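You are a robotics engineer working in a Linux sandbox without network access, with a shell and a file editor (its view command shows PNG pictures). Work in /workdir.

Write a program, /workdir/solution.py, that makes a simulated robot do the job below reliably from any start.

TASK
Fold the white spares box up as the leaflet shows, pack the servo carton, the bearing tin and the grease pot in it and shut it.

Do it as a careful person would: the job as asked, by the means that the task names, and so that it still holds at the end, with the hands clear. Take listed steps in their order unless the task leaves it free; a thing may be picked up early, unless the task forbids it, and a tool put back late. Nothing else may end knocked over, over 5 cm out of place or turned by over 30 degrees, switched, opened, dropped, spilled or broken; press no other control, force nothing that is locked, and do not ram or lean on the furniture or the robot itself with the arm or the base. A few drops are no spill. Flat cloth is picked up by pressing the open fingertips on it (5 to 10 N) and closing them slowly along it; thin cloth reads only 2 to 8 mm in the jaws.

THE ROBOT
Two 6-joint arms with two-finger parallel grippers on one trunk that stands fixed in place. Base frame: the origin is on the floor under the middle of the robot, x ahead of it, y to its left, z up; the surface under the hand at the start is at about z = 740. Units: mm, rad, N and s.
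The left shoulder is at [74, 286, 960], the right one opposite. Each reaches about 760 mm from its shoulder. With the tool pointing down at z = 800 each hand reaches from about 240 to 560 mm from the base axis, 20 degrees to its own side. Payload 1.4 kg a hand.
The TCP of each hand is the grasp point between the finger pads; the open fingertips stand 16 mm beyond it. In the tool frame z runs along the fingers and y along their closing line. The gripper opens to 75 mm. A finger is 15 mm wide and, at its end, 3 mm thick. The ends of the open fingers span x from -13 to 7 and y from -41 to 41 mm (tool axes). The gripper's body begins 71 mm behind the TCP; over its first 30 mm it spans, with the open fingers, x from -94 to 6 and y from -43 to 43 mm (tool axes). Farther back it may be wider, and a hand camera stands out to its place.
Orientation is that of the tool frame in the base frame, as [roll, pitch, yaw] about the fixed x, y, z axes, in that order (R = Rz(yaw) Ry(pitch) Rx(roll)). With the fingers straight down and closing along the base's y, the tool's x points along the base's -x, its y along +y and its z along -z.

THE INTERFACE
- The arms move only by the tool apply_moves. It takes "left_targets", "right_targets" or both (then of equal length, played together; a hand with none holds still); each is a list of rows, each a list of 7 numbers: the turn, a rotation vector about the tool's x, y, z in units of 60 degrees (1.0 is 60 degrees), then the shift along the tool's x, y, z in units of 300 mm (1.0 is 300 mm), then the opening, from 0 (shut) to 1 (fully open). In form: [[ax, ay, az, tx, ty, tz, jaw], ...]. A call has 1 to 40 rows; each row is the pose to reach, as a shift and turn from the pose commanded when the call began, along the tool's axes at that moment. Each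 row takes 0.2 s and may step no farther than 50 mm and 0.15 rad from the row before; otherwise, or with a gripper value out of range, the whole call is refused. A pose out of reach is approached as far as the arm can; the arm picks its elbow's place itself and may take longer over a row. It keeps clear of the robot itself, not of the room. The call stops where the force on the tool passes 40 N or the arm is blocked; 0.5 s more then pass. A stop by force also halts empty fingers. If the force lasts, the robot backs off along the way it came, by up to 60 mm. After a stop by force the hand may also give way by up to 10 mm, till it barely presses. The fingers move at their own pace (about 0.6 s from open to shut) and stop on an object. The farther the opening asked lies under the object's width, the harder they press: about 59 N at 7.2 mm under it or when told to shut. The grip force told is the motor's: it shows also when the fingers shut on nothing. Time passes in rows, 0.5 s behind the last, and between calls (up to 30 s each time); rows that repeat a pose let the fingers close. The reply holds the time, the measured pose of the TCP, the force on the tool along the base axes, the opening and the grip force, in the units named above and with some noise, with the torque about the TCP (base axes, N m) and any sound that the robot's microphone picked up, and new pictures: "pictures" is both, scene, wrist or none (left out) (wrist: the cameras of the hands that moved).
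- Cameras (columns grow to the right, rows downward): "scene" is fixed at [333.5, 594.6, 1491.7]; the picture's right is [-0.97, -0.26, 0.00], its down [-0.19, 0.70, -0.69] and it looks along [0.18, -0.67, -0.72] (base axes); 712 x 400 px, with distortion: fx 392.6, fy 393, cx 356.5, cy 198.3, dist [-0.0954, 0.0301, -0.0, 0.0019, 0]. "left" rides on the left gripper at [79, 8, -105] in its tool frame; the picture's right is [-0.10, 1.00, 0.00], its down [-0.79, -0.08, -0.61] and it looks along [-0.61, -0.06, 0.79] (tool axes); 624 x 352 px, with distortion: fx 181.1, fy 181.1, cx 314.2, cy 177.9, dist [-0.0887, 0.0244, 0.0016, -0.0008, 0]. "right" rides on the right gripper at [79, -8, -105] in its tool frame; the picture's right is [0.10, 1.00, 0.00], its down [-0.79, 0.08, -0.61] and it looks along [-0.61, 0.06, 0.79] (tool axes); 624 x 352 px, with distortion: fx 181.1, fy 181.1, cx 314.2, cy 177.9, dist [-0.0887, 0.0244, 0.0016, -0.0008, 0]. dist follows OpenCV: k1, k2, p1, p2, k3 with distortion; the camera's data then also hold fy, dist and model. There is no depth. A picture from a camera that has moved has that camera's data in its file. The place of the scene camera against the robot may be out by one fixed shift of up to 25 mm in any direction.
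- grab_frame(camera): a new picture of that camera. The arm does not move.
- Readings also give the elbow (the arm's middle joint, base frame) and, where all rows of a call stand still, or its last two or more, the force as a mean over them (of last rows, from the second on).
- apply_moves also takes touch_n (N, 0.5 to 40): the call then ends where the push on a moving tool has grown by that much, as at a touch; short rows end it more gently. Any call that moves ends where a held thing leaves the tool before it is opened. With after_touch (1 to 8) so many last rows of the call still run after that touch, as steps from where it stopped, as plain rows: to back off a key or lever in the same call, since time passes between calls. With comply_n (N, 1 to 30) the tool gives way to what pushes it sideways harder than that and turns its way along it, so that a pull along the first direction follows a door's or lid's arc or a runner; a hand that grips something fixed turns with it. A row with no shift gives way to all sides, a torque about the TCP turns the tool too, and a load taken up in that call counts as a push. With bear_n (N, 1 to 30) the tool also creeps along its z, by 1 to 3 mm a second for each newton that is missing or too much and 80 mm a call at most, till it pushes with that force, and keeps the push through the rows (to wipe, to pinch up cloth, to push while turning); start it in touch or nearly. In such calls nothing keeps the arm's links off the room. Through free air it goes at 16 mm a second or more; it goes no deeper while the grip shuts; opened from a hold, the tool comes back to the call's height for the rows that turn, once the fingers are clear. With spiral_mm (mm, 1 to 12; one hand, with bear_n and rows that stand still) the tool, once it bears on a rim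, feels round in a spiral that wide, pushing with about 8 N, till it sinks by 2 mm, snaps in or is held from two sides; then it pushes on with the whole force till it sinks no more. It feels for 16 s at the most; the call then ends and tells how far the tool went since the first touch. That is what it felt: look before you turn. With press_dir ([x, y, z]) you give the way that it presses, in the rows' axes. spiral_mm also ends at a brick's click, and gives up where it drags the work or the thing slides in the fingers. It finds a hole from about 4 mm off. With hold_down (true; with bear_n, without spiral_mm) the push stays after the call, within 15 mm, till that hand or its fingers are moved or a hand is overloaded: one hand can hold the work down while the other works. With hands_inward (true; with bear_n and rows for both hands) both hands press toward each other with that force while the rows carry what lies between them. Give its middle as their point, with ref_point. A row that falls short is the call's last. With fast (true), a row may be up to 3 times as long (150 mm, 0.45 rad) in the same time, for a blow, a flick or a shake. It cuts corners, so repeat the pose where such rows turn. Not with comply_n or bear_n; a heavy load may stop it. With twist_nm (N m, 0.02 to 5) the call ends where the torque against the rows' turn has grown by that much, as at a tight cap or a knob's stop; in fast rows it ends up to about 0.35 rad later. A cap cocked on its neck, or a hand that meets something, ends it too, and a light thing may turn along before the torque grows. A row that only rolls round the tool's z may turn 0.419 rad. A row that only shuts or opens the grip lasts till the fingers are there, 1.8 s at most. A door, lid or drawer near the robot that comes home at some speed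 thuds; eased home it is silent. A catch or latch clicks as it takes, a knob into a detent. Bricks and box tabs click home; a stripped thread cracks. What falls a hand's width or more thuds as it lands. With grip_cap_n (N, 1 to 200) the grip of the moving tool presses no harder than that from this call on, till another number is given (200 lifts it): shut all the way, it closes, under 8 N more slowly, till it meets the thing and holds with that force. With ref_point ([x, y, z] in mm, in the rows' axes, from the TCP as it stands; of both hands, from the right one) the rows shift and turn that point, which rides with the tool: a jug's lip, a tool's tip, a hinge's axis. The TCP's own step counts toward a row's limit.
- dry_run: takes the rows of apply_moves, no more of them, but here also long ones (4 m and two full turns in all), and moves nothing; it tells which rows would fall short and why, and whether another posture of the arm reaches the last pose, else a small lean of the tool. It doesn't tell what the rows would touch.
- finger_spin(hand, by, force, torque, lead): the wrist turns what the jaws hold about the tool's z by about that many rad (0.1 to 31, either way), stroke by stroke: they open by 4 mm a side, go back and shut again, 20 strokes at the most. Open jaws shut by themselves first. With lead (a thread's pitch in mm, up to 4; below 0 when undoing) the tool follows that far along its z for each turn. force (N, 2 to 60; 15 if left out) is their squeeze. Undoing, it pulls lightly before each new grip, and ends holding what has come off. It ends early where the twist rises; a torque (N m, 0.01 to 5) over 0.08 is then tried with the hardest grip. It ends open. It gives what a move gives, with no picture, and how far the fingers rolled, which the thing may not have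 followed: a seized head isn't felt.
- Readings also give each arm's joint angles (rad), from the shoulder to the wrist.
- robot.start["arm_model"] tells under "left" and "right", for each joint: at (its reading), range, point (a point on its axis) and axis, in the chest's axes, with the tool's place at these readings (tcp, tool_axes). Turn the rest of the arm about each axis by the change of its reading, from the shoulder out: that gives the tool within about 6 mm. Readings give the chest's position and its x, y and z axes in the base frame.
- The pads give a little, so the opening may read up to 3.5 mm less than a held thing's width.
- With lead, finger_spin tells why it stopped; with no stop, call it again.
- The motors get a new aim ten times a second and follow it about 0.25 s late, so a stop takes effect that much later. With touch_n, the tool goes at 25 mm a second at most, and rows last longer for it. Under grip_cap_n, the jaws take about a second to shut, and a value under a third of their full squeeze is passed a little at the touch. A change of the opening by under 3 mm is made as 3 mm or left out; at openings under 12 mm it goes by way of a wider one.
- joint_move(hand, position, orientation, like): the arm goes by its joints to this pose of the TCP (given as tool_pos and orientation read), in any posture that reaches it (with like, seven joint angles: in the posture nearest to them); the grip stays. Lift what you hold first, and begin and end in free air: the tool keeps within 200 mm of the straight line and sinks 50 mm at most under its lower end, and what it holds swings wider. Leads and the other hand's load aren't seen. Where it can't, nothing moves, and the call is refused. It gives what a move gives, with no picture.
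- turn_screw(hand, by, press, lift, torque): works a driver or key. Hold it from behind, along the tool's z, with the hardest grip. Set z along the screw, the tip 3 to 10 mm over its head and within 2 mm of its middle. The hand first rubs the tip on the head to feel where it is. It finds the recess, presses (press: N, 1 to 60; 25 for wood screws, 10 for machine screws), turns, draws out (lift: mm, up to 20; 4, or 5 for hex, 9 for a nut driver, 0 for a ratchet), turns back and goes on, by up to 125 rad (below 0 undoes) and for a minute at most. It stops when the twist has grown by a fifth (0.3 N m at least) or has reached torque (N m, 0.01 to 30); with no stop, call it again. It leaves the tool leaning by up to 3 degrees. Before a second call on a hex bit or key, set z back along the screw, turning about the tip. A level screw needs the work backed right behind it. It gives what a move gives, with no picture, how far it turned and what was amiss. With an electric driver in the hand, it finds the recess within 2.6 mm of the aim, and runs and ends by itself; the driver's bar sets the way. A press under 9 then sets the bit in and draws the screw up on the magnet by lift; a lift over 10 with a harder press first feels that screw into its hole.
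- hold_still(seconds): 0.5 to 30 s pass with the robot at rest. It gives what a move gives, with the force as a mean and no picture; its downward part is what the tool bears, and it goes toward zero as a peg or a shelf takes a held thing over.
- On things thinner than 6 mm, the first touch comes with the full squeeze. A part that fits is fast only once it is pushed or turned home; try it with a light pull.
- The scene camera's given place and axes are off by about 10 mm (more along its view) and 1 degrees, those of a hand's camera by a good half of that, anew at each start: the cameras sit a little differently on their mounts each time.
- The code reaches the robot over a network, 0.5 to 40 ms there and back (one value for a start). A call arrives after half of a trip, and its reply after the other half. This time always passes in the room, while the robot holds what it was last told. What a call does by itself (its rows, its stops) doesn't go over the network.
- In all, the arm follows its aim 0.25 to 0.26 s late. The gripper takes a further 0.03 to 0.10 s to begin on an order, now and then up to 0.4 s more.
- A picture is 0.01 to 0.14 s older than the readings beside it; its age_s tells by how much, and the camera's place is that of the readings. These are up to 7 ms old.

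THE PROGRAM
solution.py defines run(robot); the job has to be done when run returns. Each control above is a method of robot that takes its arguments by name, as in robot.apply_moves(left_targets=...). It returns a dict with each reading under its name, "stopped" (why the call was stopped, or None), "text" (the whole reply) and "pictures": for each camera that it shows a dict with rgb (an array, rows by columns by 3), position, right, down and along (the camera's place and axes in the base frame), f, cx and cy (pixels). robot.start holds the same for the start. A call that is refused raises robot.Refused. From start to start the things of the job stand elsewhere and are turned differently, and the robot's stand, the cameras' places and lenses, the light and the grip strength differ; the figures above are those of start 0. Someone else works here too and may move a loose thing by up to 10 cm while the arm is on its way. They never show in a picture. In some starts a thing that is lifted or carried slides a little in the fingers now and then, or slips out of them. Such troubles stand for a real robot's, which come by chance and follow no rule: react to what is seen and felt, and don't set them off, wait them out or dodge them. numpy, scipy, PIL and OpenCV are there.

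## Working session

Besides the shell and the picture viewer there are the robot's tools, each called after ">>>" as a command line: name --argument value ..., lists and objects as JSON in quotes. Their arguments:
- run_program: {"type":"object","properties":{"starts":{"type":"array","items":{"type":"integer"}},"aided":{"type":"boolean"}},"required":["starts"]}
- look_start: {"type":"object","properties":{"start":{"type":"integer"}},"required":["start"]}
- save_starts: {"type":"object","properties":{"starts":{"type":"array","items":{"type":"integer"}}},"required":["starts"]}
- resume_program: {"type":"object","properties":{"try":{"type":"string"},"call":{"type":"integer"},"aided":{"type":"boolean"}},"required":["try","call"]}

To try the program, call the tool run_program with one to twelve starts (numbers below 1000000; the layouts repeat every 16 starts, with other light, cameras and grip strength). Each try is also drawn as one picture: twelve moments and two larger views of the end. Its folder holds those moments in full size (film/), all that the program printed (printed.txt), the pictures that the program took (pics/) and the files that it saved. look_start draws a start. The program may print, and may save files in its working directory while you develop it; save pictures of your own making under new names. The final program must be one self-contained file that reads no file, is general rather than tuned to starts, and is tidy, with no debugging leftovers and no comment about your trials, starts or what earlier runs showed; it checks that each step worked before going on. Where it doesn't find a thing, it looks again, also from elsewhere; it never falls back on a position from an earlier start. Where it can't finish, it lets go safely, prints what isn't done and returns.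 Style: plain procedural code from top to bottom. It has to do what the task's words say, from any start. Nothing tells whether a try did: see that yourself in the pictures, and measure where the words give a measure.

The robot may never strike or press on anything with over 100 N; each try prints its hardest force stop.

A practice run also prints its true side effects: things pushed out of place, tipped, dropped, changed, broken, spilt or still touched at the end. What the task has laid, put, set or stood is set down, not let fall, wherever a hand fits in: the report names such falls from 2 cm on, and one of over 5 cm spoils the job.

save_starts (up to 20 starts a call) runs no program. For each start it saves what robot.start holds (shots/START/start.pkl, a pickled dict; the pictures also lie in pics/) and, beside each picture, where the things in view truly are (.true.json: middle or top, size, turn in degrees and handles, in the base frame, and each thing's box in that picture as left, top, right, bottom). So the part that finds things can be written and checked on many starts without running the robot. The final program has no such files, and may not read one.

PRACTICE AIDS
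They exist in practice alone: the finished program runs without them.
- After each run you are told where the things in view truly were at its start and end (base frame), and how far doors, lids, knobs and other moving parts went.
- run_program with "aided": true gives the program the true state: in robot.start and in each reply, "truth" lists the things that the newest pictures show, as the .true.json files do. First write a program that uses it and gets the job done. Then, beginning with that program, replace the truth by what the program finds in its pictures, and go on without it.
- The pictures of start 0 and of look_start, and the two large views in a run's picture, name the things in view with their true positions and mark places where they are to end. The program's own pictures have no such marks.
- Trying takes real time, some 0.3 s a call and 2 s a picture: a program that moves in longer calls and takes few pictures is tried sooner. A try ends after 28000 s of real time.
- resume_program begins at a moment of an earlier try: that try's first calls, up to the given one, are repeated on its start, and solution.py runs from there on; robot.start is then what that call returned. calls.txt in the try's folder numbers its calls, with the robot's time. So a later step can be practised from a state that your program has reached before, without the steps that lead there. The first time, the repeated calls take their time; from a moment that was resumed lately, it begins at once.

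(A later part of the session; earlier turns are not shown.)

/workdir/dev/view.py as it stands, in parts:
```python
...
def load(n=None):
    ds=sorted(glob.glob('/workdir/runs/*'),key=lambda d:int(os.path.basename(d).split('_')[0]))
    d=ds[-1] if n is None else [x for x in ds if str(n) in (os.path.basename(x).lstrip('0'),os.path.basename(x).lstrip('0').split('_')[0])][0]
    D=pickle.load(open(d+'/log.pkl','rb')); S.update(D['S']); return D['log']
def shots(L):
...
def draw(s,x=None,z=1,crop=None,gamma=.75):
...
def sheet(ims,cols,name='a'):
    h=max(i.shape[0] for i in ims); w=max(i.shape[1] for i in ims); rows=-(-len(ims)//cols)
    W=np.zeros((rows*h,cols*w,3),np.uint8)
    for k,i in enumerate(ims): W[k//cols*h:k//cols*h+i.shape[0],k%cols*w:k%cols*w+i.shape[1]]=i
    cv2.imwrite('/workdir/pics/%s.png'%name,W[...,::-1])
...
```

```bash
cd /workdir; cat dev/lid.py dev/nip.py dev/x8.py dev/x9.py
```

```text
def tilted(frame, degrees):
    """A frame tipped forward over the front wall's foot."""
    origin, axes = frame
    turn, foot = about("x", degrees), vec(0, -75.6, 0)
    return origin + axes @ (foot - turn @ foot), axes @ turn


def lid_place(x=385.0):
    return vec(x, -105 * S["mirror"], np.radians(0 if S["mirror"] > 0 else 180))


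def press_ears():
    """Bend the back ears right round to their walls, so that they stay clear of the back crease."""
    hand, other = S["lid hand"], S["front hand"]
    S["tag"] = "press"
    travel({other: [at(0, -70.6, 80, 0, (0, 0), 45)]})
    move({other: [at(0, -70.6, 20, 0, (0, 0), 45)]})
    move({other: [at(0, -70.6, 20, 0, (0, 0), 5)]}, rest=4)
    move({other: [at(0, -70.6, 20, 0, (0, 0), 5, -10 * UP)]})
    for side in (-1, 1):
        def pose(degrees, force=0.0, z=30):
            c, s = np.cos(np.radians(degrees)), np.sin(np.radians(degrees))
            return reachable(hand, at((91.5 - 43 * s) * side, 70.7 + 43 * c, z, -90, (6 * side, -33), 0, (-force * side * c, -force * s, 0)))

        travel({hand: [raised(hand, pose(40), 85)]})
        move({hand: [pose(40), pose(70, 0.3), pose(100, 1), pose(125, 1.6), pose(150, 2.2), pose(168, 3.5)]}, step=10, rest=3)
        tsay("  pressed %s" % np.round(in_box(hand_pose(hand)[0])), None)
        move({hand: [pose(150), pose(120), pose(95), pose(70), pose(65, z=85)]}, step=15)
        tsay("  back", None)
        expect(panel("back ear", side), 92, 5)
    travel({hand: [ready(hand)]})
    checkpoint("pressed")
    raise_back()


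def raise_back():
    hand, other = S["lid hand"], S["front hand"]
    S["tag"] = "back"
    start, goal = S["x"][[BOX, BOX + 1, BOX + 5]], lid_place()
    change = np.r_[goal[:2] - start[:2], wrap(goal[2] - start[2])]

    def grip(z, jaw, share=0.0, tilt=0.0):
        return at(0, -70.6, z, 0, (0, 0), jaw, frame=tilted(plan_frame(start + share * change), tilt))

    tsay("pinched %s %s" % (S["reply"][other + "_opening"], S["reply"][other + "_grip_force"]), None)
    move({other: [grip(22, 5, f) for f in (0, 0.5, 1)]}, step=15)
    S["x"][[BOX, BOX + 1, BOX + 5]] = start + change
    loosen_box(8, 3)
    tsay("moved %s" % look(hand), None)
    say(S["x"][[BOX, BOX + 1, BOX + 5]] * vec(1, 1, 57.3))

    def pose(y, z, lean, forward=0.0, up=0.0):
        return reachable(hand, at(0, y, z, 0, (0, -lean), 0, (0, -forward, up)))

    travel({hand: [pose(345, 90, 45)]})
    move({other: [grip(22, 5, 1, 10)], hand: [pose(335, 10, 45)]}, step=10)
    tsay("tilted", None)
    move({hand: [pose(272, 8, 45)]}, step=15)
    move({other: [(*grip(20, 5, 1)[:3], -4 * UP)], hand: [pose(266, 22, 45, 0, 0.6)]}, step=10)
    tsay("under", None)
    for a in (30, 45, 60, 75, 90, 103):
        c, s = np.cos(np.radians(a)), np.sin(np.radians(a))
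        move({hand: [pose(74 + 190 * c + 3 * s, 190 * s - max(45 - a, 0) * 0.7, 45, 1.4 * s, 1.4 * c)]}, step=20, rest=1)
        tsay("  %d %s" % (a, np.round(in_box(hand_pose(hand)[0]))), None)
    snap("scene")
    checkpoint("upright")
    move({hand: [pose(74 + 190 * np.cos(np.radians(a)), 190 * np.sin(np.radians(a)), 45) for a in (85, 70, 55, 42)]}, step=20)
    tsay("let go", None)
    move({hand: [pose(275, 165, 45), pose(265, 225, 35)]})
    checkpoint("raised")
    flatten()


def flatten():
    hand, other = S["lid hand"], S["front hand"]

    def pose(a, force=0.0, lever=120):
        c, s = np.cos(np.radians(a)), np.sin(np.radians(a))
        return reachable(hand, at(0, 74 + lever * c, 3 + lever * s, 0, (0, -10), 0, (0, force * s, -force * c)))

    move({hand: [raised(hand, pose(62), 200), pose(62)]})
    for a, f in ((45, 0.5), (30, 1), (15, 2), (0, 4)):
        move({hand: [pose(a, f)]}, step=12, rest=1)
        tsay("  %d %s" % (a, np.round(in_box(hand_pose(hand)[0]))), None)
    S["robot"].hold_still(seconds=3)
    move({hand: [pose(15, 1), pose(30), pose(45), pose(62), raised(hand, pose(62), 200)]}, step=12)
    tsay("flattened once", None)
    S["reply"] = S["robot"].hold_still(seconds=10)
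    tsay("later")
    move({other: [(*aimed_pose(other)[:2], 45, np.zeros(3))]}, rest=3)
    lift_off(other, height=85)
    tsay("free")
    checkpoint("flat")


def nip(hand, crease, way, length, heading, lean=(0, 0), degrees=36, press=26.0, grip=15.0):
    """Raise a flat panel: one finger presses behind its crease, the other grips its cut edge and tips it up."""
    way, (origin, axes) = vec(*way, 0), plan_frame()
    spin = np.cross(axes @ way, UP)

    def pose(inner, tilt, width, jaw, z=CARD, down=0.0, lift=0.0):
        c, s = np.cos(np.radians(tilt)), np.sin(np.radians(tilt))
        tip, tool, _, _ = at(*(vec(*crease, z + s * width / 2) + way * (inner + c * width / 2)), heading, lean)
        return tip, rot(spin * np.radians(tilt)) @ tool, jaw, np.r_[-UP * down, spin * c * width / 2 * (down + 2 * lift)]

    def state():
        tip, tool = hand_pose(hand)
        along = tool[:, 1] * np.sign(tool[:, 1] @ axes @ way)
        width = S["reply"][hand + "_opening"]
        return (in_box(tip - along * width / 2) - vec(*crease, 0)) @ way, np.degrees(np.arcsin(along[2])), width

    def show(label):
        tsay("  %s %s g%.0f F%s" % (label, np.round(state(), 1), S["reply"][hand + "_grip_force"], np.round(S["reply"][hand + "_force"] @ axes)), None)

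    inner = length + 8 - JAW
    travel({hand: [raised(hand, pose(inner, -2, JAW, JAW), 70)]})
    move({hand: [pose(inner, -2, JAW, JAW, 12), pose(inner, -2, JAW, JAW, 3), pose(inner, -2.3, JAW, JAW, 3, 16, -6)]})
    move({hand: [pose(inner, -2.3, JAW - 8, 0, 3, 16, -6)]}, rest=4, grip_cap_n=6)
    move({hand: [pose(inner, -2.3, JAW - 8, 0, 3, press, -6)]})
    move({hand: [pose(inner, -2.3, JAW - 8, 0, 3, press, -6)]}, rest=1, grip_cap_n=grip)
    show("shut")
    inner, _, width = state()
    path = []
    for angle in np.radians(np.linspace(0, degrees, 4)[1:]):
        out, up = length * np.cos(angle) + width - length, length * np.sin(angle) - CARD
        path.append(pose(inner, np.degrees(np.arctan2(up, out)), np.hypot(up, out), 0, 3, press, 5))
    move({hand: path}, step=6)
    held = S["reply"][hand + "_opening"] > width - 9
    show("up %s" % held)
    move({hand: [(*aimed_pose(hand)[:2], JAW, np.zeros(3))]}, grip_cap_n=200)
    lift_off(hand, height=70)
    return held


def bend_over(hand, other, name, crease, way, length, heading, lean, moment, end):
    """Get under a panel's raised edge and bend it to an angle from which it springs back to about upright."""
    way, lever, angle = vec(*way, 0), length - 15, fold(name)
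    first = length * np.sin(np.radians(angle)) - 3

    def pose(out, z, inward=0.0, up=0.0):
        return reachable(hand, at(*(vec(*crease, z) + way * out), heading, lean, 0, UP * up - way * inward))

    def finger():
        place = in_box(hand_pose(hand)[0]) - vec(*crease, 0)
        return place @ way, place[2]

    def spot(degrees):
        c, s = np.cos(np.radians(degrees)), np.sin(np.radians(degrees))
        if degrees < 90:
            return off + length * c, max(length * s - np.interp(degrees, (72, 90), (first, 15)), 3)
        return off + lever * c, lever * s + 1.5 - 1.5 * c

    def push(degrees, effort):
        c, s = np.cos(np.radians(degrees)), np.sin(np.radians(degrees))
        reach, along = np.interp(degrees, (75, 95), (length, lever)), np.interp(degrees, (35, 70), (2.5, 0.7))
        return effort / reach * vec(s, c) + along * vec(c, -s)

    def go(goal):
        move({hand: [goal], other: [brace(other, -0.5 * goal[3])]}, step=8, rest=1)

    edge = length * np.cos(np.radians(angle))
    travel({hand: [pose(edge + 14, 70)]})
    move({hand: [pose(edge + 14, 3), pose(edge, 3, 2.5)]}, step=10, rest=1)
    off = np.clip(finger()[0] - edge, -3, 7)
    tsay("  touch %s off %.1f" % (np.round(finger()), off), None)
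    effort, aim, lift = 0.45 * moment, angle, 0.0
    for _ in range(20):
        aim = min(max(angle + 18, aim), end)
        go(pose(*spot(aim), *push((angle + aim) / 2, effort) + vec(0, lift)))
        out, z = finger()
        angle = np.degrees(max(np.arccos(np.clip((out - off) / length, -1, 1)) * (out > off), np.arctan2(z - 1.5, out - off) % (2 * np.pi)))
        tsay("  aim %.0f m%.0f l%.1f got %.0f %s F%s" % (aim, effort, lift, angle, np.round([out - off, z]), np.round(S["reply"][hand + "_force"] @ plan_frame()[1])), None)
        if angle > end - 6 or np.hypot(out - off, z) > length + 4:
            S["robot"].hold_still(seconds=20)
            break
        if 30 < angle < 70:
            first = np.clip(length * np.sin(np.radians(angle)) - z, 9, 16)
        effort = np.clip(effort + 1.6 * (aim - angle - 4), 0.3 * moment, 1.5 * moment)
        lift = np.clip(lift + 0.2 * (spot(aim)[1] - z), -3, 4) if angle < 60 else lift / 2
    go(pose(*spot(min(angle, end))))
    back = [pose(*spot(a)) for a in (130, 90) if a < angle]
    move({hand: back + [pose(spot(min(angle, 60))[0] + 8, spot(min(angle, 90))[1]), pose(edge + 8 if angle < 90 else off + 28, 75)]}, step=10)
    tsay("  off", None)


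def fold_lid_panels(only=None):
    L, F = S["lid hand"], S["front hand"]
    for tag, crease, way, length, heading, lean, spot in (
            (panel("wing", 1), (87.2, 210), (1, 0), 41.3, -90, (-8, -25), (-18, 185, 90, (15, 30))),
            (panel("wing", -1), (-87.2, 210), (-1, 0), 41.3, -90, (8, -25), (22, 185, 45, (0, 33))),
            ("flap", (0, 262.6), (0, 1), 43.4, 0, (0, -10), (0, 175, 0, (5, 28)))):
        if only and tag != only:
            continue
        S["tag"] = tag
        for press, grip in ((25, 15),) * 3:
            if fold(tag) > 19:
                break
            try:
                nip(L, crease, way, length, heading, (0, -10) if way[0] else (0, 0), 44, press, grip)
            except Trouble as e:
                say("TROUBLE", str(e)[:60])
                move({L: [(*aimed_pose(L)[:2], JAW, np.zeros(3))]}, rest=3, grip_cap_n=200)
                lift_off(L)
            travel({L: [reachable(L, at(0, 300, 110, 0, (0, -10), JAW))]})
            snap("scene"), snap(L), cheat_box()
            if fold(tag) > 19:
                break
        hold(F, *spot)
        bend_over(L, F, tag, crease, way, length, heading, lean, 215 if way[0] else 275, 170)
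        travel({L: [reachable(L, at(0, 300, 110, 0, (0, -10), JAW))]})
        lift_off(F, height=90)
        travel({F: [ready(F)]})
        snap("scene"), snap(L), snap(F), cheat_box()
        tsay(tag, None)
        checkpoint(tag)


def lid_panels():
    park(S["lid hand"])
    travel({S["front hand"]: [ready(S["front hand"])]})
    snap("scene"), cheat_box()
    fold_lid_panels()


def nips():
    L, F = S["lid hand"], S["front hand"]
    for tag, hand, crease, way, length, heading, lean in [
            ("side+", L, (91.5, 0), (1, 0), 50.5, -90, (0, -10)), ("side-", F, (-91.5, 0), (-1, 0), 50.5, 90, (0, 15)), ("top", F, (-10, -125), (0, -1), 55.5, 0, (0, 0)), ("wing+", L, (87.2, 210), (1, 0), 41.3, -90, (0, 0)), ("flap", L, (30, 262.6), (0, 1), 43.4, 0, (0, 0))]:
        S["tag"] = tag
        for _ in range(2):
            try:
                ok = nip(hand, crease, way, length, heading, lean)
            except Trouble as e:
                say("TROUBLE", e)
                move({hand: [(*aimed_pose(hand)[:2], JAW, np.zeros(3))]}, rest=3, grip_cap_n=200)
                lift_off(hand)
                ok = False
            travel({hand: [ready(hand)]})
            loosen_box(4, 2)
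            snap("scene")
            cheat()
            look(hand)
            if ok: break
        park(hand)
        tsay(tag)


def near_wing():
    fold_lid_panels("wing-")
def probe():
    hand, other = S["front hand"], S["lid hand"]
    def pose(wall, bend, forward, down, lean, jaw=None, off=0):
        a, b, c = np.radians([wall, wall + 0.55 * bend, wall + bend])
        y, z = (vec(-74.1, 1.5) + 50.9 * vec(-np.cos(a), np.sin(a)) + 7 * vec(-np.cos(b), np.sin(b))
                + 38 * vec(-np.cos(c), np.sin(c)) - (1.5 + off) * vec(np.sin(c), np.cos(c)))
        jaw = min(JAW, (y + 77) / np.cos(np.radians(lean))) if jaw is None else jaw
        return reachable(hand, at(-6, y, z, 0, (0, lean), jaw, (0, forward, -down), 1))
    def go(p, **o):
        move({hand: [p]}, step=6, rest=3, **o)
        tip, tool = hand_pose(hand)
        tsay("  %s F%s j%.1f g%.0f" % (np.round(in_box(tip)), np.round(S["reply"][hand + "_force"] @ plan_frame()[1]), S["reply"][hand + "_opening"], S["reply"][hand + "_grip_force"]), None)
    steer(hand, [pose(80, 90, -2.5, 5.5, 20, 75), pose(81, 105, -2, 6, 20, 72)], 3.5)
    steer(hand, [pose(84, 122, -2, 6, 15, 56), pose(87, 137, -2, 4.5, 10, 42), pose(89, 150, -1, 2.5, 5)], 4, tries=1)
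    for jaw in (21, 17.5, 14, 10.5):
        go(at(-6, -76 + jaw / 2, 17, 0, (0, 0), jaw, (0, 0, -2)))
    snap(other)
    for down in (8, 15, 22):
        go(at(-6, -71, 17, 0, (0, 0), 10.5, (0, 0, -down)))
    snap(other)
    for jaw in (14, 17.5, 25):
        go(at(-6, -76 + jaw / 2, 14, 0, (0, 0), jaw, (0, 0, -3)))
    snap(other)
def probe2():
    hand, other = S["front hand"], S["lid hand"]
    def go(p, **o):
        move({hand: [p]}, step=6, rest=3)
        tip, tool = hand_pose(hand)
        tsay("  %s F%s j%.1f g%.0f" % (np.round(in_box(tip)), np.round(S["reply"][hand + "_force"] @ plan_frame()[1]), S["reply"][hand + "_opening"], S["reply"][hand + "_grip_force"]), None)
    for jaw, down in ((9.5, 0), (9.5, 10), (9.5, 20), (13, 10), (25, 0)):
        go(at(-6, -73, 9, 0, (0, 0), jaw, (0, 0, -down)))
    snap(other)
    checkpoint("squeezed")
    go(at(-6, -73, 70, 0, (0, 0), 25))
    go(at(-6, -71, 70, 0, (0, 0), 0))
    for down in (5, 15, 22): go(at(-6, -71, 56, 0, (0, 0), 0, (0, 0, -down)))
    lift_off(hand, height=80)
    inspect(other)
    snap("scene")
    tsay("rolled", None)
    checkpoint("rolled")
```

```bash
cd /workdir; cat dev/shut.py dev/carry.py; sed -n 1,75p dev/wing.py
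```

```text
def way2(degrees):
    return vec(np.cos(np.radians(degrees)), np.sin(np.radians(degrees)))


def grip_front(hand, force=6.0):
    def pose(z, jaw, down=0.0):
        return reachable(hand, at(0, -70.6, z, 0, (0, 0), jaw, (0, 0, -down)))

    travel({hand: [pose(80, 45)]})
    move({hand: [pose(20, 45)]})
    move({hand: [pose(20, 5)]}, rest=4)
    move({hand: [pose(20, 5, force)]})


def let_go(hand, height=85):
    move({hand: [(*aimed_pose(hand)[:2], 30, np.zeros(3))]}, rest=2)
    lift_off(hand, height=height)


def slide_box(hand, goal):
    start = S["x"][[BOX, BOX + 1, BOX + 5]]
    change = np.r_[goal[:2] - start[:2], wrap(goal[2] - start[2])]
    move({hand: [reachable(hand, at(0, -70.6, 21, 0, (0, 0), 5, frame=plan_frame(start + f * change))) for f in (0, 0.5, 1)]}, step=15)
    S["x"][[BOX, BOX + 1, BOX + 5]] = start + change
    loosen_box(8, 3)
    move({hand: [(*aimed_pose(hand)[:3], -6 * UP)]})


def shut():
    hand, other = S["lid hand"], S["front hand"]
    S["tag"] = "shut"
    grip_front(other)
    slide_box(other, vec(375, 20 * S["mirror"], np.radians(0 if S["mirror"] > 0 else 180)))
    snap("scene"), cheat_box()

    def pose(y, z, forward=0.0, up=0.0, lean=45):
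        return reachable(hand, at(0, y, z, 0, (0, -lean), 0, (0, -forward, up)))

    travel({hand: [pose(300, 80)]})
    move({hand: [pose(295, 6), pose(250, 6)]}, step=15)
    tsay("under", None)
    for a in (20, 40, 60, 80):
        c, s = way2(a)
        move({hand: [pose(74 + 160 * c + 3 * s, 160 * s - max(45 - a, 0) * 0.7, 1.4 * s, 1.4 * c)]}, step=20, rest=1)
        tsay("  %d %s" % (a, np.round(in_box(hand_pose(hand)[0]))), None)
    checkpoint("half")
    shut2()


def shut2():
    hand, other = S["lid hand"], S["front hand"]

    def cradle(total, back=None, share=1.0, out=0.0, width=26, elevation=None, down=0.0):
        back = min(total, 91) if back is None else back
        elevation = np.clip(total - 45, 42, 112) if elevation is None else elevation
        corner = vec(74.1, 1.5) + 51 * way2(back) + 137.5 * way2(total) + 2 * way2(total - 45)
        q, p = width * way2(total - elevation)
        y, z = corner + (q * way2(total + 90) - p * way2(total)) / 2 + out * way2(elevation)
        force = (np.interp(total, (50, 90, 105, 118), (0.3, 1.6, 2.2, 0)) * way2(total + 90) - np.interp(total, (100, 118), (1.5, 0)) * way2(total)
                 + np.interp(total, (100, 112, 140, 180), (0, 5, 3.5, 2.5)) * vec(-0.1, -1))
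        return reachable(hand, at(0, y, z, 0, (0, elevation - 90), width, (0, *(share * force - vec(0, down)))))

    def go(label, *poses):
        move({hand: list(poses)}, step=12, rest=1)
        tsay("  %s miss %s" % (label, np.round(in_box(hand_pose(hand)[0]) - in_box(aimed_pose(hand)[0]))), None)

    tip, tool, jaw, force = cradle(86, 79, width=42)
    go("over", (tip + 13 * UP, tool, jaw, force))
    snap(hand), snap(other)
    go(100, cradle(100, 88, width=34))
    go(112, cradle(112))
    snap(other), snap("scene")
    let_go(other, 30)
    tsay("open", None)
    move({other: [reachable(other, at(0, -76, 74, 0, (0, 14), 30)), reachable(other, at(0, -190, 100, 0, (0, 35), JAW))]})
    tsay("alone", None)
    checkpoint("cradled")
    for t, b in ((125, 91), (138, 90), (148, 89), (156, 87), (163, 85), (169, 85), (175, 87)):
        go(t, cradle(t, b))
        if t in (148, 163):
            snap(other)
    snap(other)
    go("level", cradle(179, 90, elevation=92))
    go("press", cradle(181, 91, elevation=90, down=10))
    snap(other)
    checkpoint("pressed")
    lift_off(hand, height=130)
    tsay("free")
    S["reply"] = S["robot"].hold_still(seconds=5)
    snap(other)
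    tsay("later")


def placed(tip, tool, jaw, force=(0, 0, 0)):
    origin, axes = plan_frame()
    return origin + axes @ tip, axes @ tool * vec(1, np.linalg.det(axes), 1), jaw, axes @ vec(*force)


def on_wing(hand, back, lid, wing, jaw, away=0.0, force=(0, 0, 0)):
    """Fingers astride a wing, from the flap's end."""
    side = -1 if hand == S["lid hand"] else 1
    origin, axes = lid_frame(back, lid)
    out, along = vec(side * way2(wing)[0], 0, way2(wing)[1]), vec(0, 1, 0)
    c, s = way2(-1.5)
    up, across = c * along - s * out, c * out + s * along
    tip = vec(87.2 * side, 106, 0) + 34 * out + away * up
    return placed(origin + axes @ tip, axes @ np.array([across, np.cross(-up, across), -up]).T, jaw, force)


def shut_place():
    return vec(418, -10 * S["mirror"], np.radians(-78 if S["mirror"] > 0 else -102))


def misses(label):
    tsay("  %s %s" % (label, " ".join("%s/%s j%.0f" % (np.round(in_box(hand_pose(h)[0]) - in_box(aimed_pose(h)[0])).astype(int), np.round(S["reply"][h + "_force"] @ plan_frame()[1]).astype(int), S["reply"][h + "_opening"]) for h in HANDS)), None)


def turn_box2():
    L, F = S["lid hand"], S["front hand"]
    S["tag"] = "turn"
    start, goal = S["x"][[BOX, BOX + 1, BOX + 5]], shut_place()
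    change = np.r_[goal[:2] - start[:2], wrap(goal[2] - start[2])]

    def grip(z, jaw, share=0.0, down=0.0):
        return reachable(F, at(50, -70.6, z, 0, (0, 0), jaw, (0, 0, -down), frame=plan_frame(start + share * change)))

    travel({F: [grip(80, 45)]})
    move({F: [grip(24, 45)]})
    move({F: [grip(24, 5)]}, rest=4)
    move({F: [grip(25, 5, f) for f in (0, 0.25, 0.5, 0.75, 1)] + [grip(24, 5, 1, 5)]}, step=15)
    S["x"][[BOX, BOX + 1, BOX + 5]] = start + change
    see()
    tsay("turned", None)
    checkpoint("turned")
    take_wings()


def take_wings():
    L, F = S["lid hand"], S["front hand"]
    S["tag"] = "take"
    back, lid = fold("back"), fold("lid")

    def hook(back, lid, gap, up=0.0, pull=0.0):
        origin, axes = lid_frame(back, lid)
        _, y, z = origin + axes @ vec(0, 120, 0)
        return reachable(L, at(-122, y + gap, z - 14 + up, 0, (0, 0), 60, (0, -pull, 0), 1))

    travel({L: [hook(back, lid, 14, 45)]})
    move({L: [hook(back, lid, 14), hook(58, 24, 2, 0, 0.7), hook(70, 28, 2, 0, 1.5)]}, step=12, rest=1)
    misses("hooked")
    tip, tool, _, _ = on_wing(L, 78, 33, 0, 0)
    back_way = plan_frame()[1][:, 1]
    move({L: [(tip - back_way * 7, tool, 18, -1.5 * back_way), (tip, tool, 0, -1.5 * back_way)]}, step=8, rest=4, grip_cap_n=40)
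    misses("pinched")
    move({L: [on_wing(L, 78, 33, 0, 0, force=(0, -0.5, -2))]})
    let_go(F, 85)
    travel({F: [reachable(F, at(130, -70, 150, 0, (0, 0), 40))]})
    see()
    checkpoint("one")
    take_second()


def take_second():
    L, F = S["lid hand"], S["front hand"]
    travel({F: [on_wing(F, 78, 33, 0, 55, away=50)]})
    move({F: [on_wing(F, 78, 33, 0, 55)]}, step=15)
    move({F: [on_wing(F, 78, 33, 0, 0)]}, rest=4, grip_cap_n=40)
    misses("pinched")
    if S["reply"][F + "_opening"] < 1:
        raise Trouble("missed")
    move({h: [on_wing(h, 78, 33, a, 0, force=(0, -0.3, -1)) for a in (0, 30, 60, 90)] for h in HANDS}, step=10, rest=1)
    misses("twisted")
    see()
    checkpoint("two")
    carry()


def carry():
    L, F = S["lid hand"], S["front hand"]
    S["tag"] = "carry"
    for back, lid in ((84, 35), (92, 37), (93, 43), (92, 50), (91, 54)):
        move({h: [on_wing(h, back, lid, 90, 0, force=(0, -0.7, -1.5))] for h in HANDS}, step=8, rest=1)
        misses("%d,%d" % (back, lid))
    see()
    checkpoint("in")
    push_shut()


def push_shut():
    L, F = S["lid hand"], S["front hand"]
    S["tag"] = "down"

    def cradle(total, down=0.0, out=0.0, width=26):
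        elevation = np.interp(total, (145, 165, 180), (104, 112, 100))
        corner = vec(74.1, 52.5) + 137.5 * way2(total) + 2 * way2(total - 45)
        q, p = width * way2(total - elevation)
        y, z = corner + (q * way2(total + 90) - p * way2(total)) / 2 + out * way2(elevation)
        return reachable(L, at(0, y, z, 0, (0, elevation - 90), width, (0, 0, -down)))

    move({h: [on_wing(h, 91, 54, 90, 14)] for h in HANDS}, rest=2, grip_cap_n=200)
    move({h: [on_wing(h, 91, 54, 90, 14, away=22), raised(h, on_wing(h, 84, 45, 90, 14, away=45), 185)] for h in HANDS}, step=12)
    misses("both off")
    park(F)
    see()
    total = fold("back") + fold("lid")
    travel({L: [cradle(total, out=45, width=40)]})
    move({L: [cradle(total, out=8, width=36), cradle(total, 2)]}, step=10, rest=1)
    misses("held")
    checkpoint('alone')
    for total, down in ((150, 4), (157, 4), (165, 5), (172, 6), (180, 7), (181, 12)):
        move({L: [cradle(total, down)]}, step=8, rest=1)
        misses(total)
    checkpoint("pressed")
    lift_off(L, height=130)
    tsay("free")
    S["reply"] = S["robot"].hold_still(seconds=25)
    see()
    tsay("later")


def lid_frame(back, lid):
    """Origin on the lid's crease; axes across the lid, along it and out of its inner face."""
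    return vec(0, *(vec(74.1, 1.5) + 51 * way2(back))), about("x", back + lid)


def boxed(tip, tool, jaw, force=(0, 0, 0)):
    """A pose given in the box's own frame."""
    origin, axes = vec(*S["x"][BOX:BOX + 2], TABLE), rot(UP * S["x"][BOX + 5])
    return origin + axes @ tip, axes @ tool, jaw, axes @ vec(*force)


def unboxed(point):
    return (point - vec(*S["x"][BOX:BOX + 2], TABLE)) @ rot(UP * S["x"][BOX + 5])


def wing_tool(side, degrees):
    """In the lid's frame: fingers toward the crease, their bulk along a wing that stands at an angle."""
    out = vec(side * way2(degrees)[0], 0, way2(degrees)[1])
    return np.array([-out, np.cross(vec(0, -1, 0), -out), vec(0, -1, 0)]).T


def twist_wings(end=80):
    origin, axes = lid_frame(fold("back"), fold("lid"))

    def pose(hand, degrees, jaw, along=100.0, least=30):
        side = SIDE[hand]
        out = -wing_tool(side, degrees)[:, 0]
        return boxed(origin + axes @ (vec(87.2 * side, along, 0) + 24 * out), axes @ wing_tool(side, max(degrees, least)), jaw)

    def both(*steps):
        return {hand: [pose(hand, *step) for step in steps] for hand in HANDS}

    travel(both((0, 40, 150)))
    move(both((0, 40, 135), (0, 40)), step=20)
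    tsay("astride", None)
    move(both((5, 0)), rest=3, grip_cap_n=25)
    tsay("pinched %s" % [S["reply"][h + "_opening"] for h in HANDS], None)
    move(both(*[(a, 0) for a in np.linspace(20, end, 4)]), step=8, rest=2)
    tsay("twisted", None)
    move(both((end - 18, 0), (40, 0)), step=8)
    move(both((40, 14)), rest=2, grip_cap_n=200)
    move(both((40, 14, 160)), step=20)
    tsay("wings", None)


def paddle(hand, back, lid, wing=92.0, push=0.0, force=(0, 0), out=0.0, up=0.0):
    """The back of the closed fingers flat against a wing and the lid's edge."""
    side, (origin, axes) = SIDE[hand], lid_frame(back, lid)
    cross = back + lid - 90 + np.interp(back + lid, (65, 110, 150), (0, 18, 8))
    tool = about("x", -cross) @ wing_tool(side, 90)
    tool = tool @ about("x", 6 * side * np.sign(tool[0, 1]))
    turn = about("y", -side * (wing - 90))
    depth = np.interp(cross, (-25, 10, 40, 65), (8, 16, 24, 27))
    tip = vec(side * 87.2, 88, 0) + turn @ vec(side * 3.5, 0, depth) + vec(side * out, up, 0)
    return boxed(origin + axes @ tip, axes @ turn @ tool, 0.0, (-side * push, *force))


def both_paddles(*a, **k):
    return {hand: [paddle(hand, *a, **k)] for hand in HANDS}


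def show_paddles(label):
    tsay("  %s %s" % (label, " ".join("%s/%s" % (np.round(unboxed(hand_pose(h)[0]) - unboxed(aimed_pose(h)[0])).astype(int), np.round(S["reply"][h + "_force"] @ rot(UP * S["x"][BOX + 5])).astype(int)) for h in HANDS)), None)


def squeeze_shut():
    back, lid = fold("back"), fold("lid")
    out = 41.3 * np.cos(np.radians(min(fold("wing+"), fold("wing-"))))
    both, show = both_paddles, show_paddles
    move(both(back, lid, out=out + 14, up=70))
    move(both(back, lid, out=out + 14))
    move(both(back, lid, out=out, push=2), step=6, rest=1)
    show("touch")
```

```bash
cd /workdir/dev; python tops.py; cat tops.py
```

```text
from view import *
ims=[]
for s in range(16):
    st=pickle.load(open('/workdir/shots/%d/start.pkl'%s,'rb'))
    class R: start=st
    begin(R)
    sh=dict(st['pictures']['scene'],camera='scene'); sh['smooth']=sh['rgb'].astype(np.float32)
    xs=np.arange(800,80,-2.5); ys=np.arange(600,-560,-2.5)
    v=top_view(sh,S['x'],xs,ys,740); v=(255*(np.clip(v,0,255)/255)**.7).astype(np.uint8).copy()
    for x in range(100,800,100): 
        r=int((800-x)/2.5); v[r,::3]=(0,255,255) if x!=500 else (255,0,0)
    for y in range(-500,600,100):
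        c=int((600-y)/2.5); v[::3,c]=(0,255,255) if y else (255,0,0)
    cv2.putText(v,str(s),(4,20),0,.7,(255,255,0),2); ims.append(v)
sheet(ims,4)
```

View /workdir/pics/a.png

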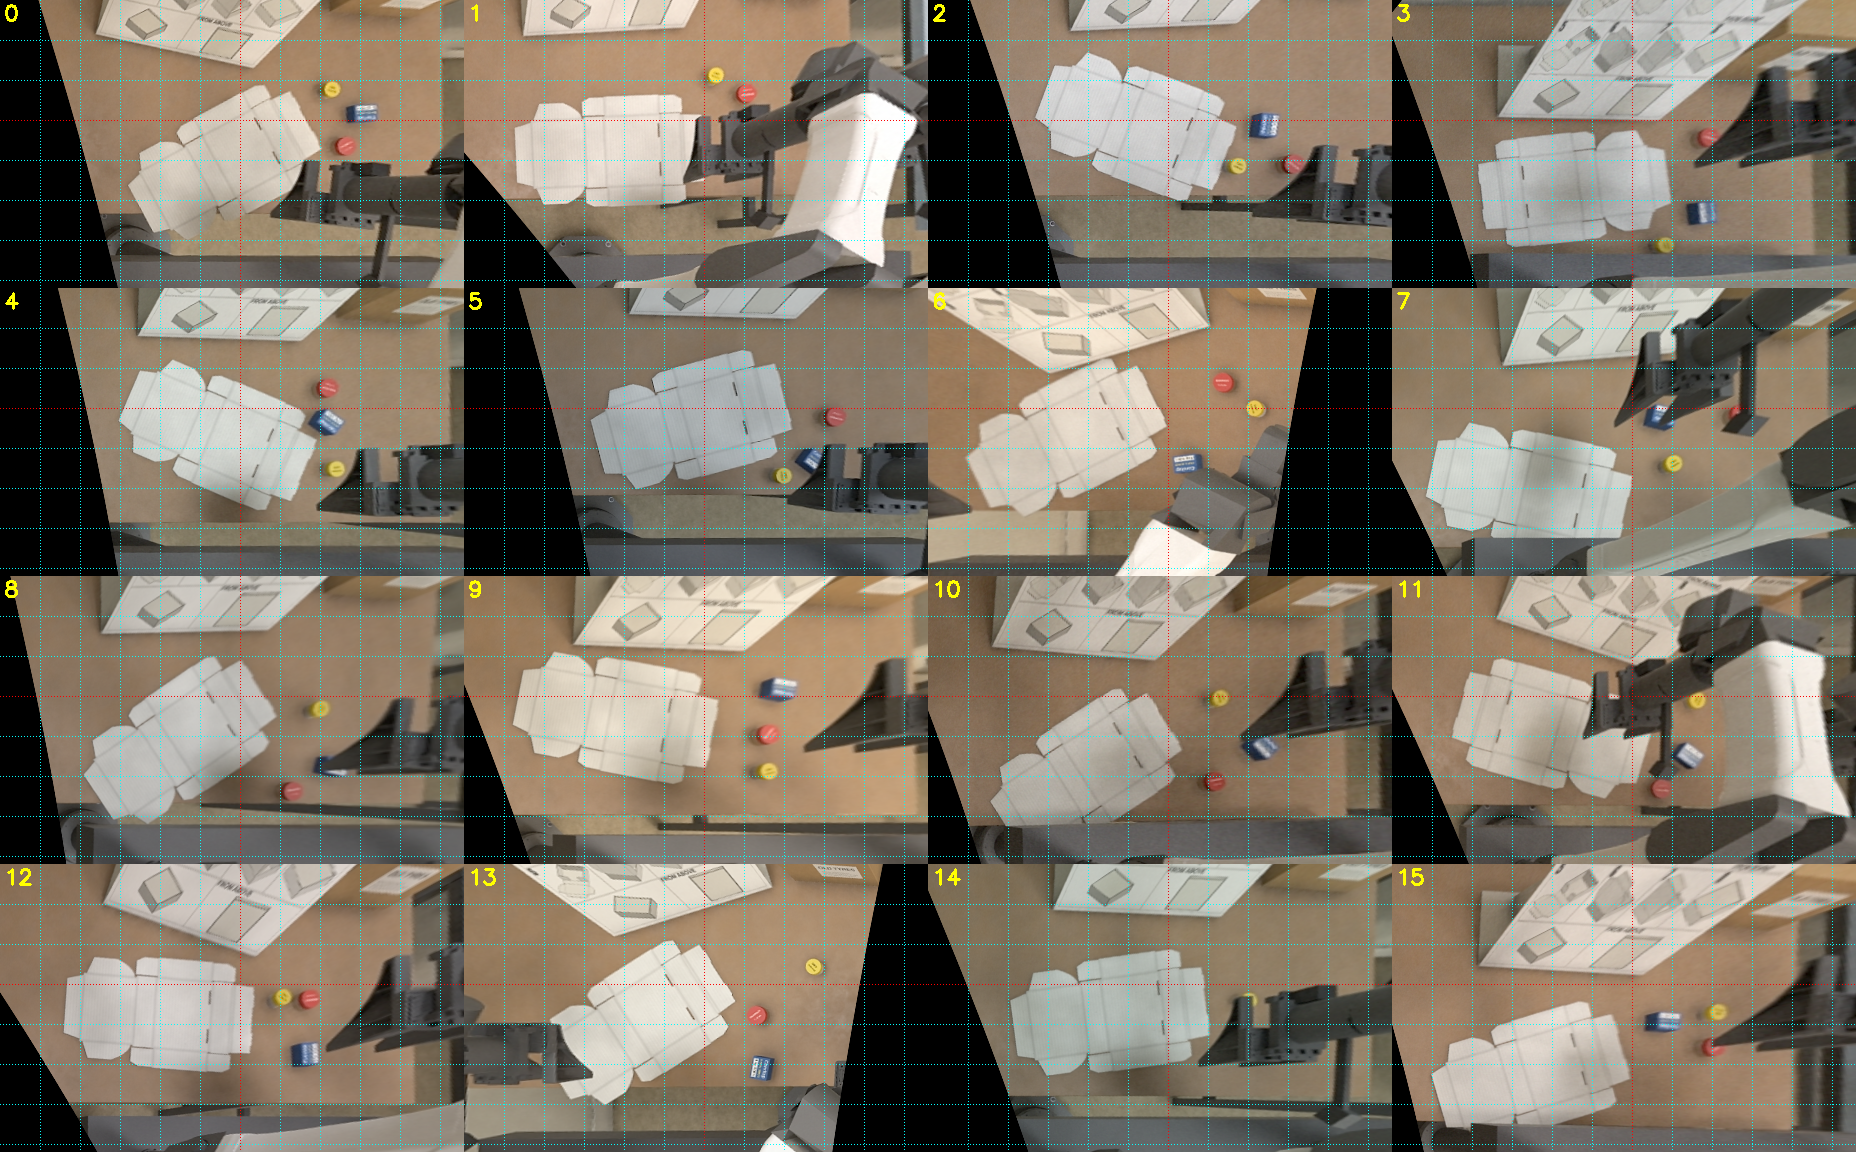

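```bash
cd /workdir; sed -n 75,190p dev/wing.py; cat dev/x10.py; python - <<'E'
import json,glob
print(glob.glob('shots/0/*')+glob.glob('shots/0/pics/*'))
t=json.load(open(glob.glob('shots/0/pics/*scene.true.json')[0]))
print(json.dumps(t)[:2500])
E
```

```text
    show("touch")
    for share, push in ((0.7, 4), (0.35, 5.5), (0, 7), (0, 9)):
        move(both(back, lid, out=out * share, push=push), step=5, rest=1)
        show("in")
    snap("scene"), snap("left"), cheat_box()
    checkpoint("squeezed")
    squeeze2()


def squeeze2():
    both, show = both_paddles, show_paddles
    for back, lid, forward, down in ((56, 25, 0.5, 1), (68, 30, 0.7, 1.3), (80, 35, 0.8, 1.5), (89, 38, 1, 1.5), (90, 44, 0.9, 1.8), (90, 50, 0.7, 1.8), (90, 60, 0.5, 2), (90, 68, 0.3, 2.5)):
        move(both(back, lid, push=9.5, force=(-forward, -down)), step=8, rest=1)
        show("%d,%d" % (back, lid))
        if back in (68, 89) or lid in (50, 68):
            snap("scene"), snap("left")
        if abs(unboxed(hand_pose("left")[0])[0]) < 65:
            raise Trouble("slipped")
    checkpoint("down")
    move(both(90, 68, push=0), step=8)
    move({hand: [paddle(hand, 90, 68, out=25), raised(hand, paddle(hand, 90, 68, out=25), 130)] for hand in HANDS}, step=10)
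    tsay("released")
    park("right")
    checkpoint("released")
    press_lid()


def press_lid():
    def pose(z, down=0.0):
        return reachable("left", at(25, -42, z, -90, (0, -5), 0, (0, 0, -down)))

    travel({"left": [pose(165)]})
    move({"left": [pose(110), pose(90, 2), pose(70, 4), pose(52, 6), pose(50, 10)]}, step=10, rest=2)
    tsay("pressed", None)
    lift_off("left", height=150)
    tsay("free")
    S["reply"] = S["robot"].hold_still(seconds=20)
    snap("left")
    tsay("later")


def see():
    for camera in ("scene",) + HANDS:
        snap(camera), cheat_box()


def pre_close():
    hand, other = S["lid hand"], S["front hand"]
    S["tag"] = "pre"
    grip_front(other)
    slide_box(other, vec(385, -30 * S["mirror"], np.radians(0 if S["mirror"] > 0 else 180)))
    snap("scene"), cheat_box()

    def pose(y, z, forward=0.0, up=0.0, lean=45):
        return reachable(hand, at(0, y, z, 0, (0, -lean), 0, (0, -forward, up)))

    def cradle(total, back=None, share=1.0, out=0.0, width=26):
        back = min(total, 91) if back is None else back
        elevation = np.clip(total - 45, 42, 112)
        corner = vec(74.1, 1.5) + 51 * way2(back) + 137.5 * way2(total) + 2 * way2(total - 45)
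        q, p = width * way2(total - elevation)
        y, z = corner + (q * way2(total + 90) - p * way2(total)) / 2 + out * way2(elevation)
        force = (np.interp(total, (50, 90, 105, 118), (0.3, 1.6, 2.2, 0)) * way2(total + 90) - np.interp(total, (100, 118), (1.5, 0)) * way2(total)
                 + np.interp(total, (100, 112, 140), (0, 4.5, 2.5)) * vec(-0.1, -1))
        return reachable(hand, at(0, y, z, 0, (0, elevation - 90), width, (0, *(share * force))))

    travel({hand: [pose(300, 80)]})
    move({hand: [pose(295, 6), pose(250, 6)]}, step=15)
    move({hand: [pose(74 + 160 * c + 3 * s, 160 * s - max(45 - a, 0) * 0.7, 1.4 * s, 1.4 * c) for a in (20, 40, 60, 80) for c, s in [way2(a)]]}, step=20)
    tip, tool, jaw, force = cradle(86, 79, width=42)
    move({hand: [(tip + 13 * UP, tool, jaw, force), cradle(100, 88, width=34), cradle(112)]}, step=12, rest=1)
    let_go(other, 30)
    move({other: [reachable(other, at(0, -76, 74, 0, (0, 14), 30)), reachable(other, at(0, -190, 100, 0, (0, 35), JAW))]})
    move({hand: [cradle(125), cradle(137)]}, step=12, rest=10)
    tsay("bent", None)
    move({hand: [cradle(125, None, 0.7), cradle(112, 80, 0.3), cradle(95, 66, 0.2), cradle(80, 55, 0), cradle(66, 44, 0, 6, 40), cradle(66, 44, 0, 50, 50)]}, step=12)
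    park(hand)
    see()
    tsay("rest", None)
    checkpoint("bent")
    turn_box()


def turn_box():
    other = S["front hand"]
    S["tag"] = "turn"
    grip_front(other)
    slide_box(other, vec(425, 0, np.pi / 2))
    let_go(other, 110)
    S["mirror"] = 1
    travel({hand: [easy(hand, vec(400, 200 * SIDE[hand], TABLE + 170))] for hand in HANDS})
    see()
    tsay("turned", None)
    checkpoint("turned")
    wings()


def wings():
    S["tag"] = "twist"
    twist_wings()
    see()
    checkpoint("twisted")
    S["tag"] = "squeeze"
    squeeze_shut()


def from_flat():
    park(S["lid hand"])
    travel({S["front hand"]: [ready(S["front hand"])]})
    snap("scene"), cheat_box()
    fold_lid_panels("flap")
    pre_close()
def creep():
    hand, other = S["lid hand"], S["front hand"]
    for i in range(5):
        S["reply"] = S["robot"].hold_still(seconds=30)
    tsay("held", None)
    move({hand: [(*aimed_pose(hand)[:3], np.zeros(3))]})
    for z in (70, 100, 140, 180, 215):
        move({hand: [raised(hand, aimed_pose(hand), z)]}, rest=1)
        tsay("z%d" % z, None)
    snap("scene"), snap(other)
    tsay("free", None)
    for i in range(3):
        S["reply"] = S["robot"].hold_still(seconds=10)
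        tsay("later")
['shots/0/start.pkl', 'shots/0/pics', 'shots/0/pics/000_scene.png', 'shots/0/pics/000_left.json', 'shots/0/pics/000_left.png', 'shots/0/pics/000_scene.json', 'shots/0/pics/000_scene.true.json', 'shots/0/pics/000_right.true.json', 'shots/0/pics/000_right.png', 'shots/0/pics/000_left.true.json', 'shots/0/pics/000_right.json']
{"time_s": 0.0, "things": [{"name": "white spares box", "centre": [419.0, -33.0, 741.0], "size": [183.0, 148.0, 3.0], "yaw": 28.0, "tilt": 0, "foot_top_z": [740.0, 743.0], "box": [346, 206, 432, 264]}, {"name": "servo carton", "centre": [520.0, -328.0, 750.0], "size": [56.0, 42.0, 21.0], "yaw": 93.0, "tilt": 0, "foot_top_z": [740.0, 761.0], "box": [367, 143, 384, 162]}, {"name": "white spares box inside", "top": [418.0, -31.0, 743.0], "size": [156.0, 111.0], "yaw": 28.0}, {"name": "bearing tin", "centre": [435.0, -281.0, 749.0], "size": [48.0, 48.0, 19.0], "yaw": -64.0, "tilt": 0, "foot_top_z": [740.0, 759.0], "box": [392, 159, 408, 175]}, {"name": "grease pot", "centre": [580.0, -243.0, 750.0], "size": [39.0, 39.0, 20.0], "yaw": -107.0, "tilt": 0, "foot_top_z": [740.0, 760.0], "box": [342, 160, 356, 173]}, {"name": "white spares box left back ear", "centre": [269.0, -1.0, 741.0], "handles": [[267.0, 23.0, 741.0]], "moves": "turns", "axis": [0.88, 0.48, 0.0], "pivot": [282.0, -27.0, 741.0], "now": 0.0, "shut_open": [90.0, 0.0], "box": [432, 244, 455, 268]}, {"name": "white spares box left lid wing", "centre": [231.0, 90.0, 741.0], "handles": [[212.0, 93.0, 741.0]], "moves": "turns", "axis": [-0.48, 0.88, 0.0], "pivot": [250.0, 96.0, 741.0], "now": 0.0, "shut_open": [90.0, 0.0], "box": [438, 268, 473, 316]}, {"name": "white spares box back wall", "centre": [372.0, 55.0, 741.0], "moves": "turns", "axis": [0.88, 0.48, 0.0], "pivot":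 [384.0, 32.0, 741.0], "now": -0.0, "shut_open": [90.0, 0.0], "box": [359, 250, 439, 282]}, {"name": "white spares box lid", "centre": [326.0, 138.0, 741.0], "moves": "turns", "axis": [0.88, 0.48, 0.0], "pivot": [359.0, 77.0, 741.0], "now": -0.0, "shut_open": [90.0, 0.0], "box": [366, 266, 460, 337]}, {"name": "white spares box left front ear", "centre": [364.0, -177.0, 741.0], "handles": [[384.0, -192.0, 741.0]], "moves": "turns", "axis": [-0.88, -0.48, 0.0], "pivot": [349.0, -151.0, 741.0], "now": -0.0, "shut_open": [90.0, 0.0], "box": [407, 194, 427, 207]}, {"name": "white spares box left side", "centre": [316.0, -89.0, 741.0], "moves": "turns", "axis": [-0.48, 0.88, 0.0], "pivot": [339.0, -77.0, 741.0], "now": 0.0, "shut_open": [90.0, 0.0], "box": [412, 204, 450, 249]}, {"name": "white spares box lid flap", "centre": [284.0, 217.0, 741.0], "handles": [[277.0, 229.0, 741.0]], "moves": "turns", "axis": [0.88, 0.48, 0.0], "pivot": [294.0, 198.0, 741.0], "now": 0.0, "shut_open": [90.0, 0.0], "box": [385, 318, 461, 355]}, {"name": "
```

```bash
cd /workdir/dev
for r in 24 31 44 47; do python view.py $r; done
```

```text
0 l back ear- (128, 193) | 1 l back ear+ (112, 194) | 2 l back ear+ (200, 269) | 3 r back ear+ (161, 231) | 4 r front ear- (96, 120) | 5 r front ear+ (142, 241) | 6 l front ear+ (161, 241) | 7 r front ear+ (151, 255) | 8 s front  | 9 s front 
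0 l exc  | 1 l exc (94, 225) | 2 r exc (72, 303) | 3 s exc 
0 s back  | 1 s flap  | 2 l flap  | 3 s flap  | 4 l flap  | 5 r flap  | 6 s pre  | 7 s pre  | 8 l pre  | 9 r pre  | 10 s turn  | 11 l turn  | 12 r turn  | 13 s exc 
0 s turn  | 1 l turn  | 2 r turn  | 3 s take  | 4 l take  | 5 r take  | 6 s take  | 7 l take  | 8 r take  | 9 s carry  | 10 l carry  | 11 r carry  | 12 s exc 
```

```bash
cd /workdir/dev; python - <<'E'
from view import *
ims=[]
for r,ks in ((24,(2,3,6,7)),(31,(1,2)),(44,(2,4,5,8,9)),(47,(1,))):
    SS=shots(load(r))
    for k in ks:
        s=SS[k]; s['k']='%d/%d'%(r,k); ims.append(draw(s,None,1))
sheet(ims,3)
E
```

```text
(no output)
```

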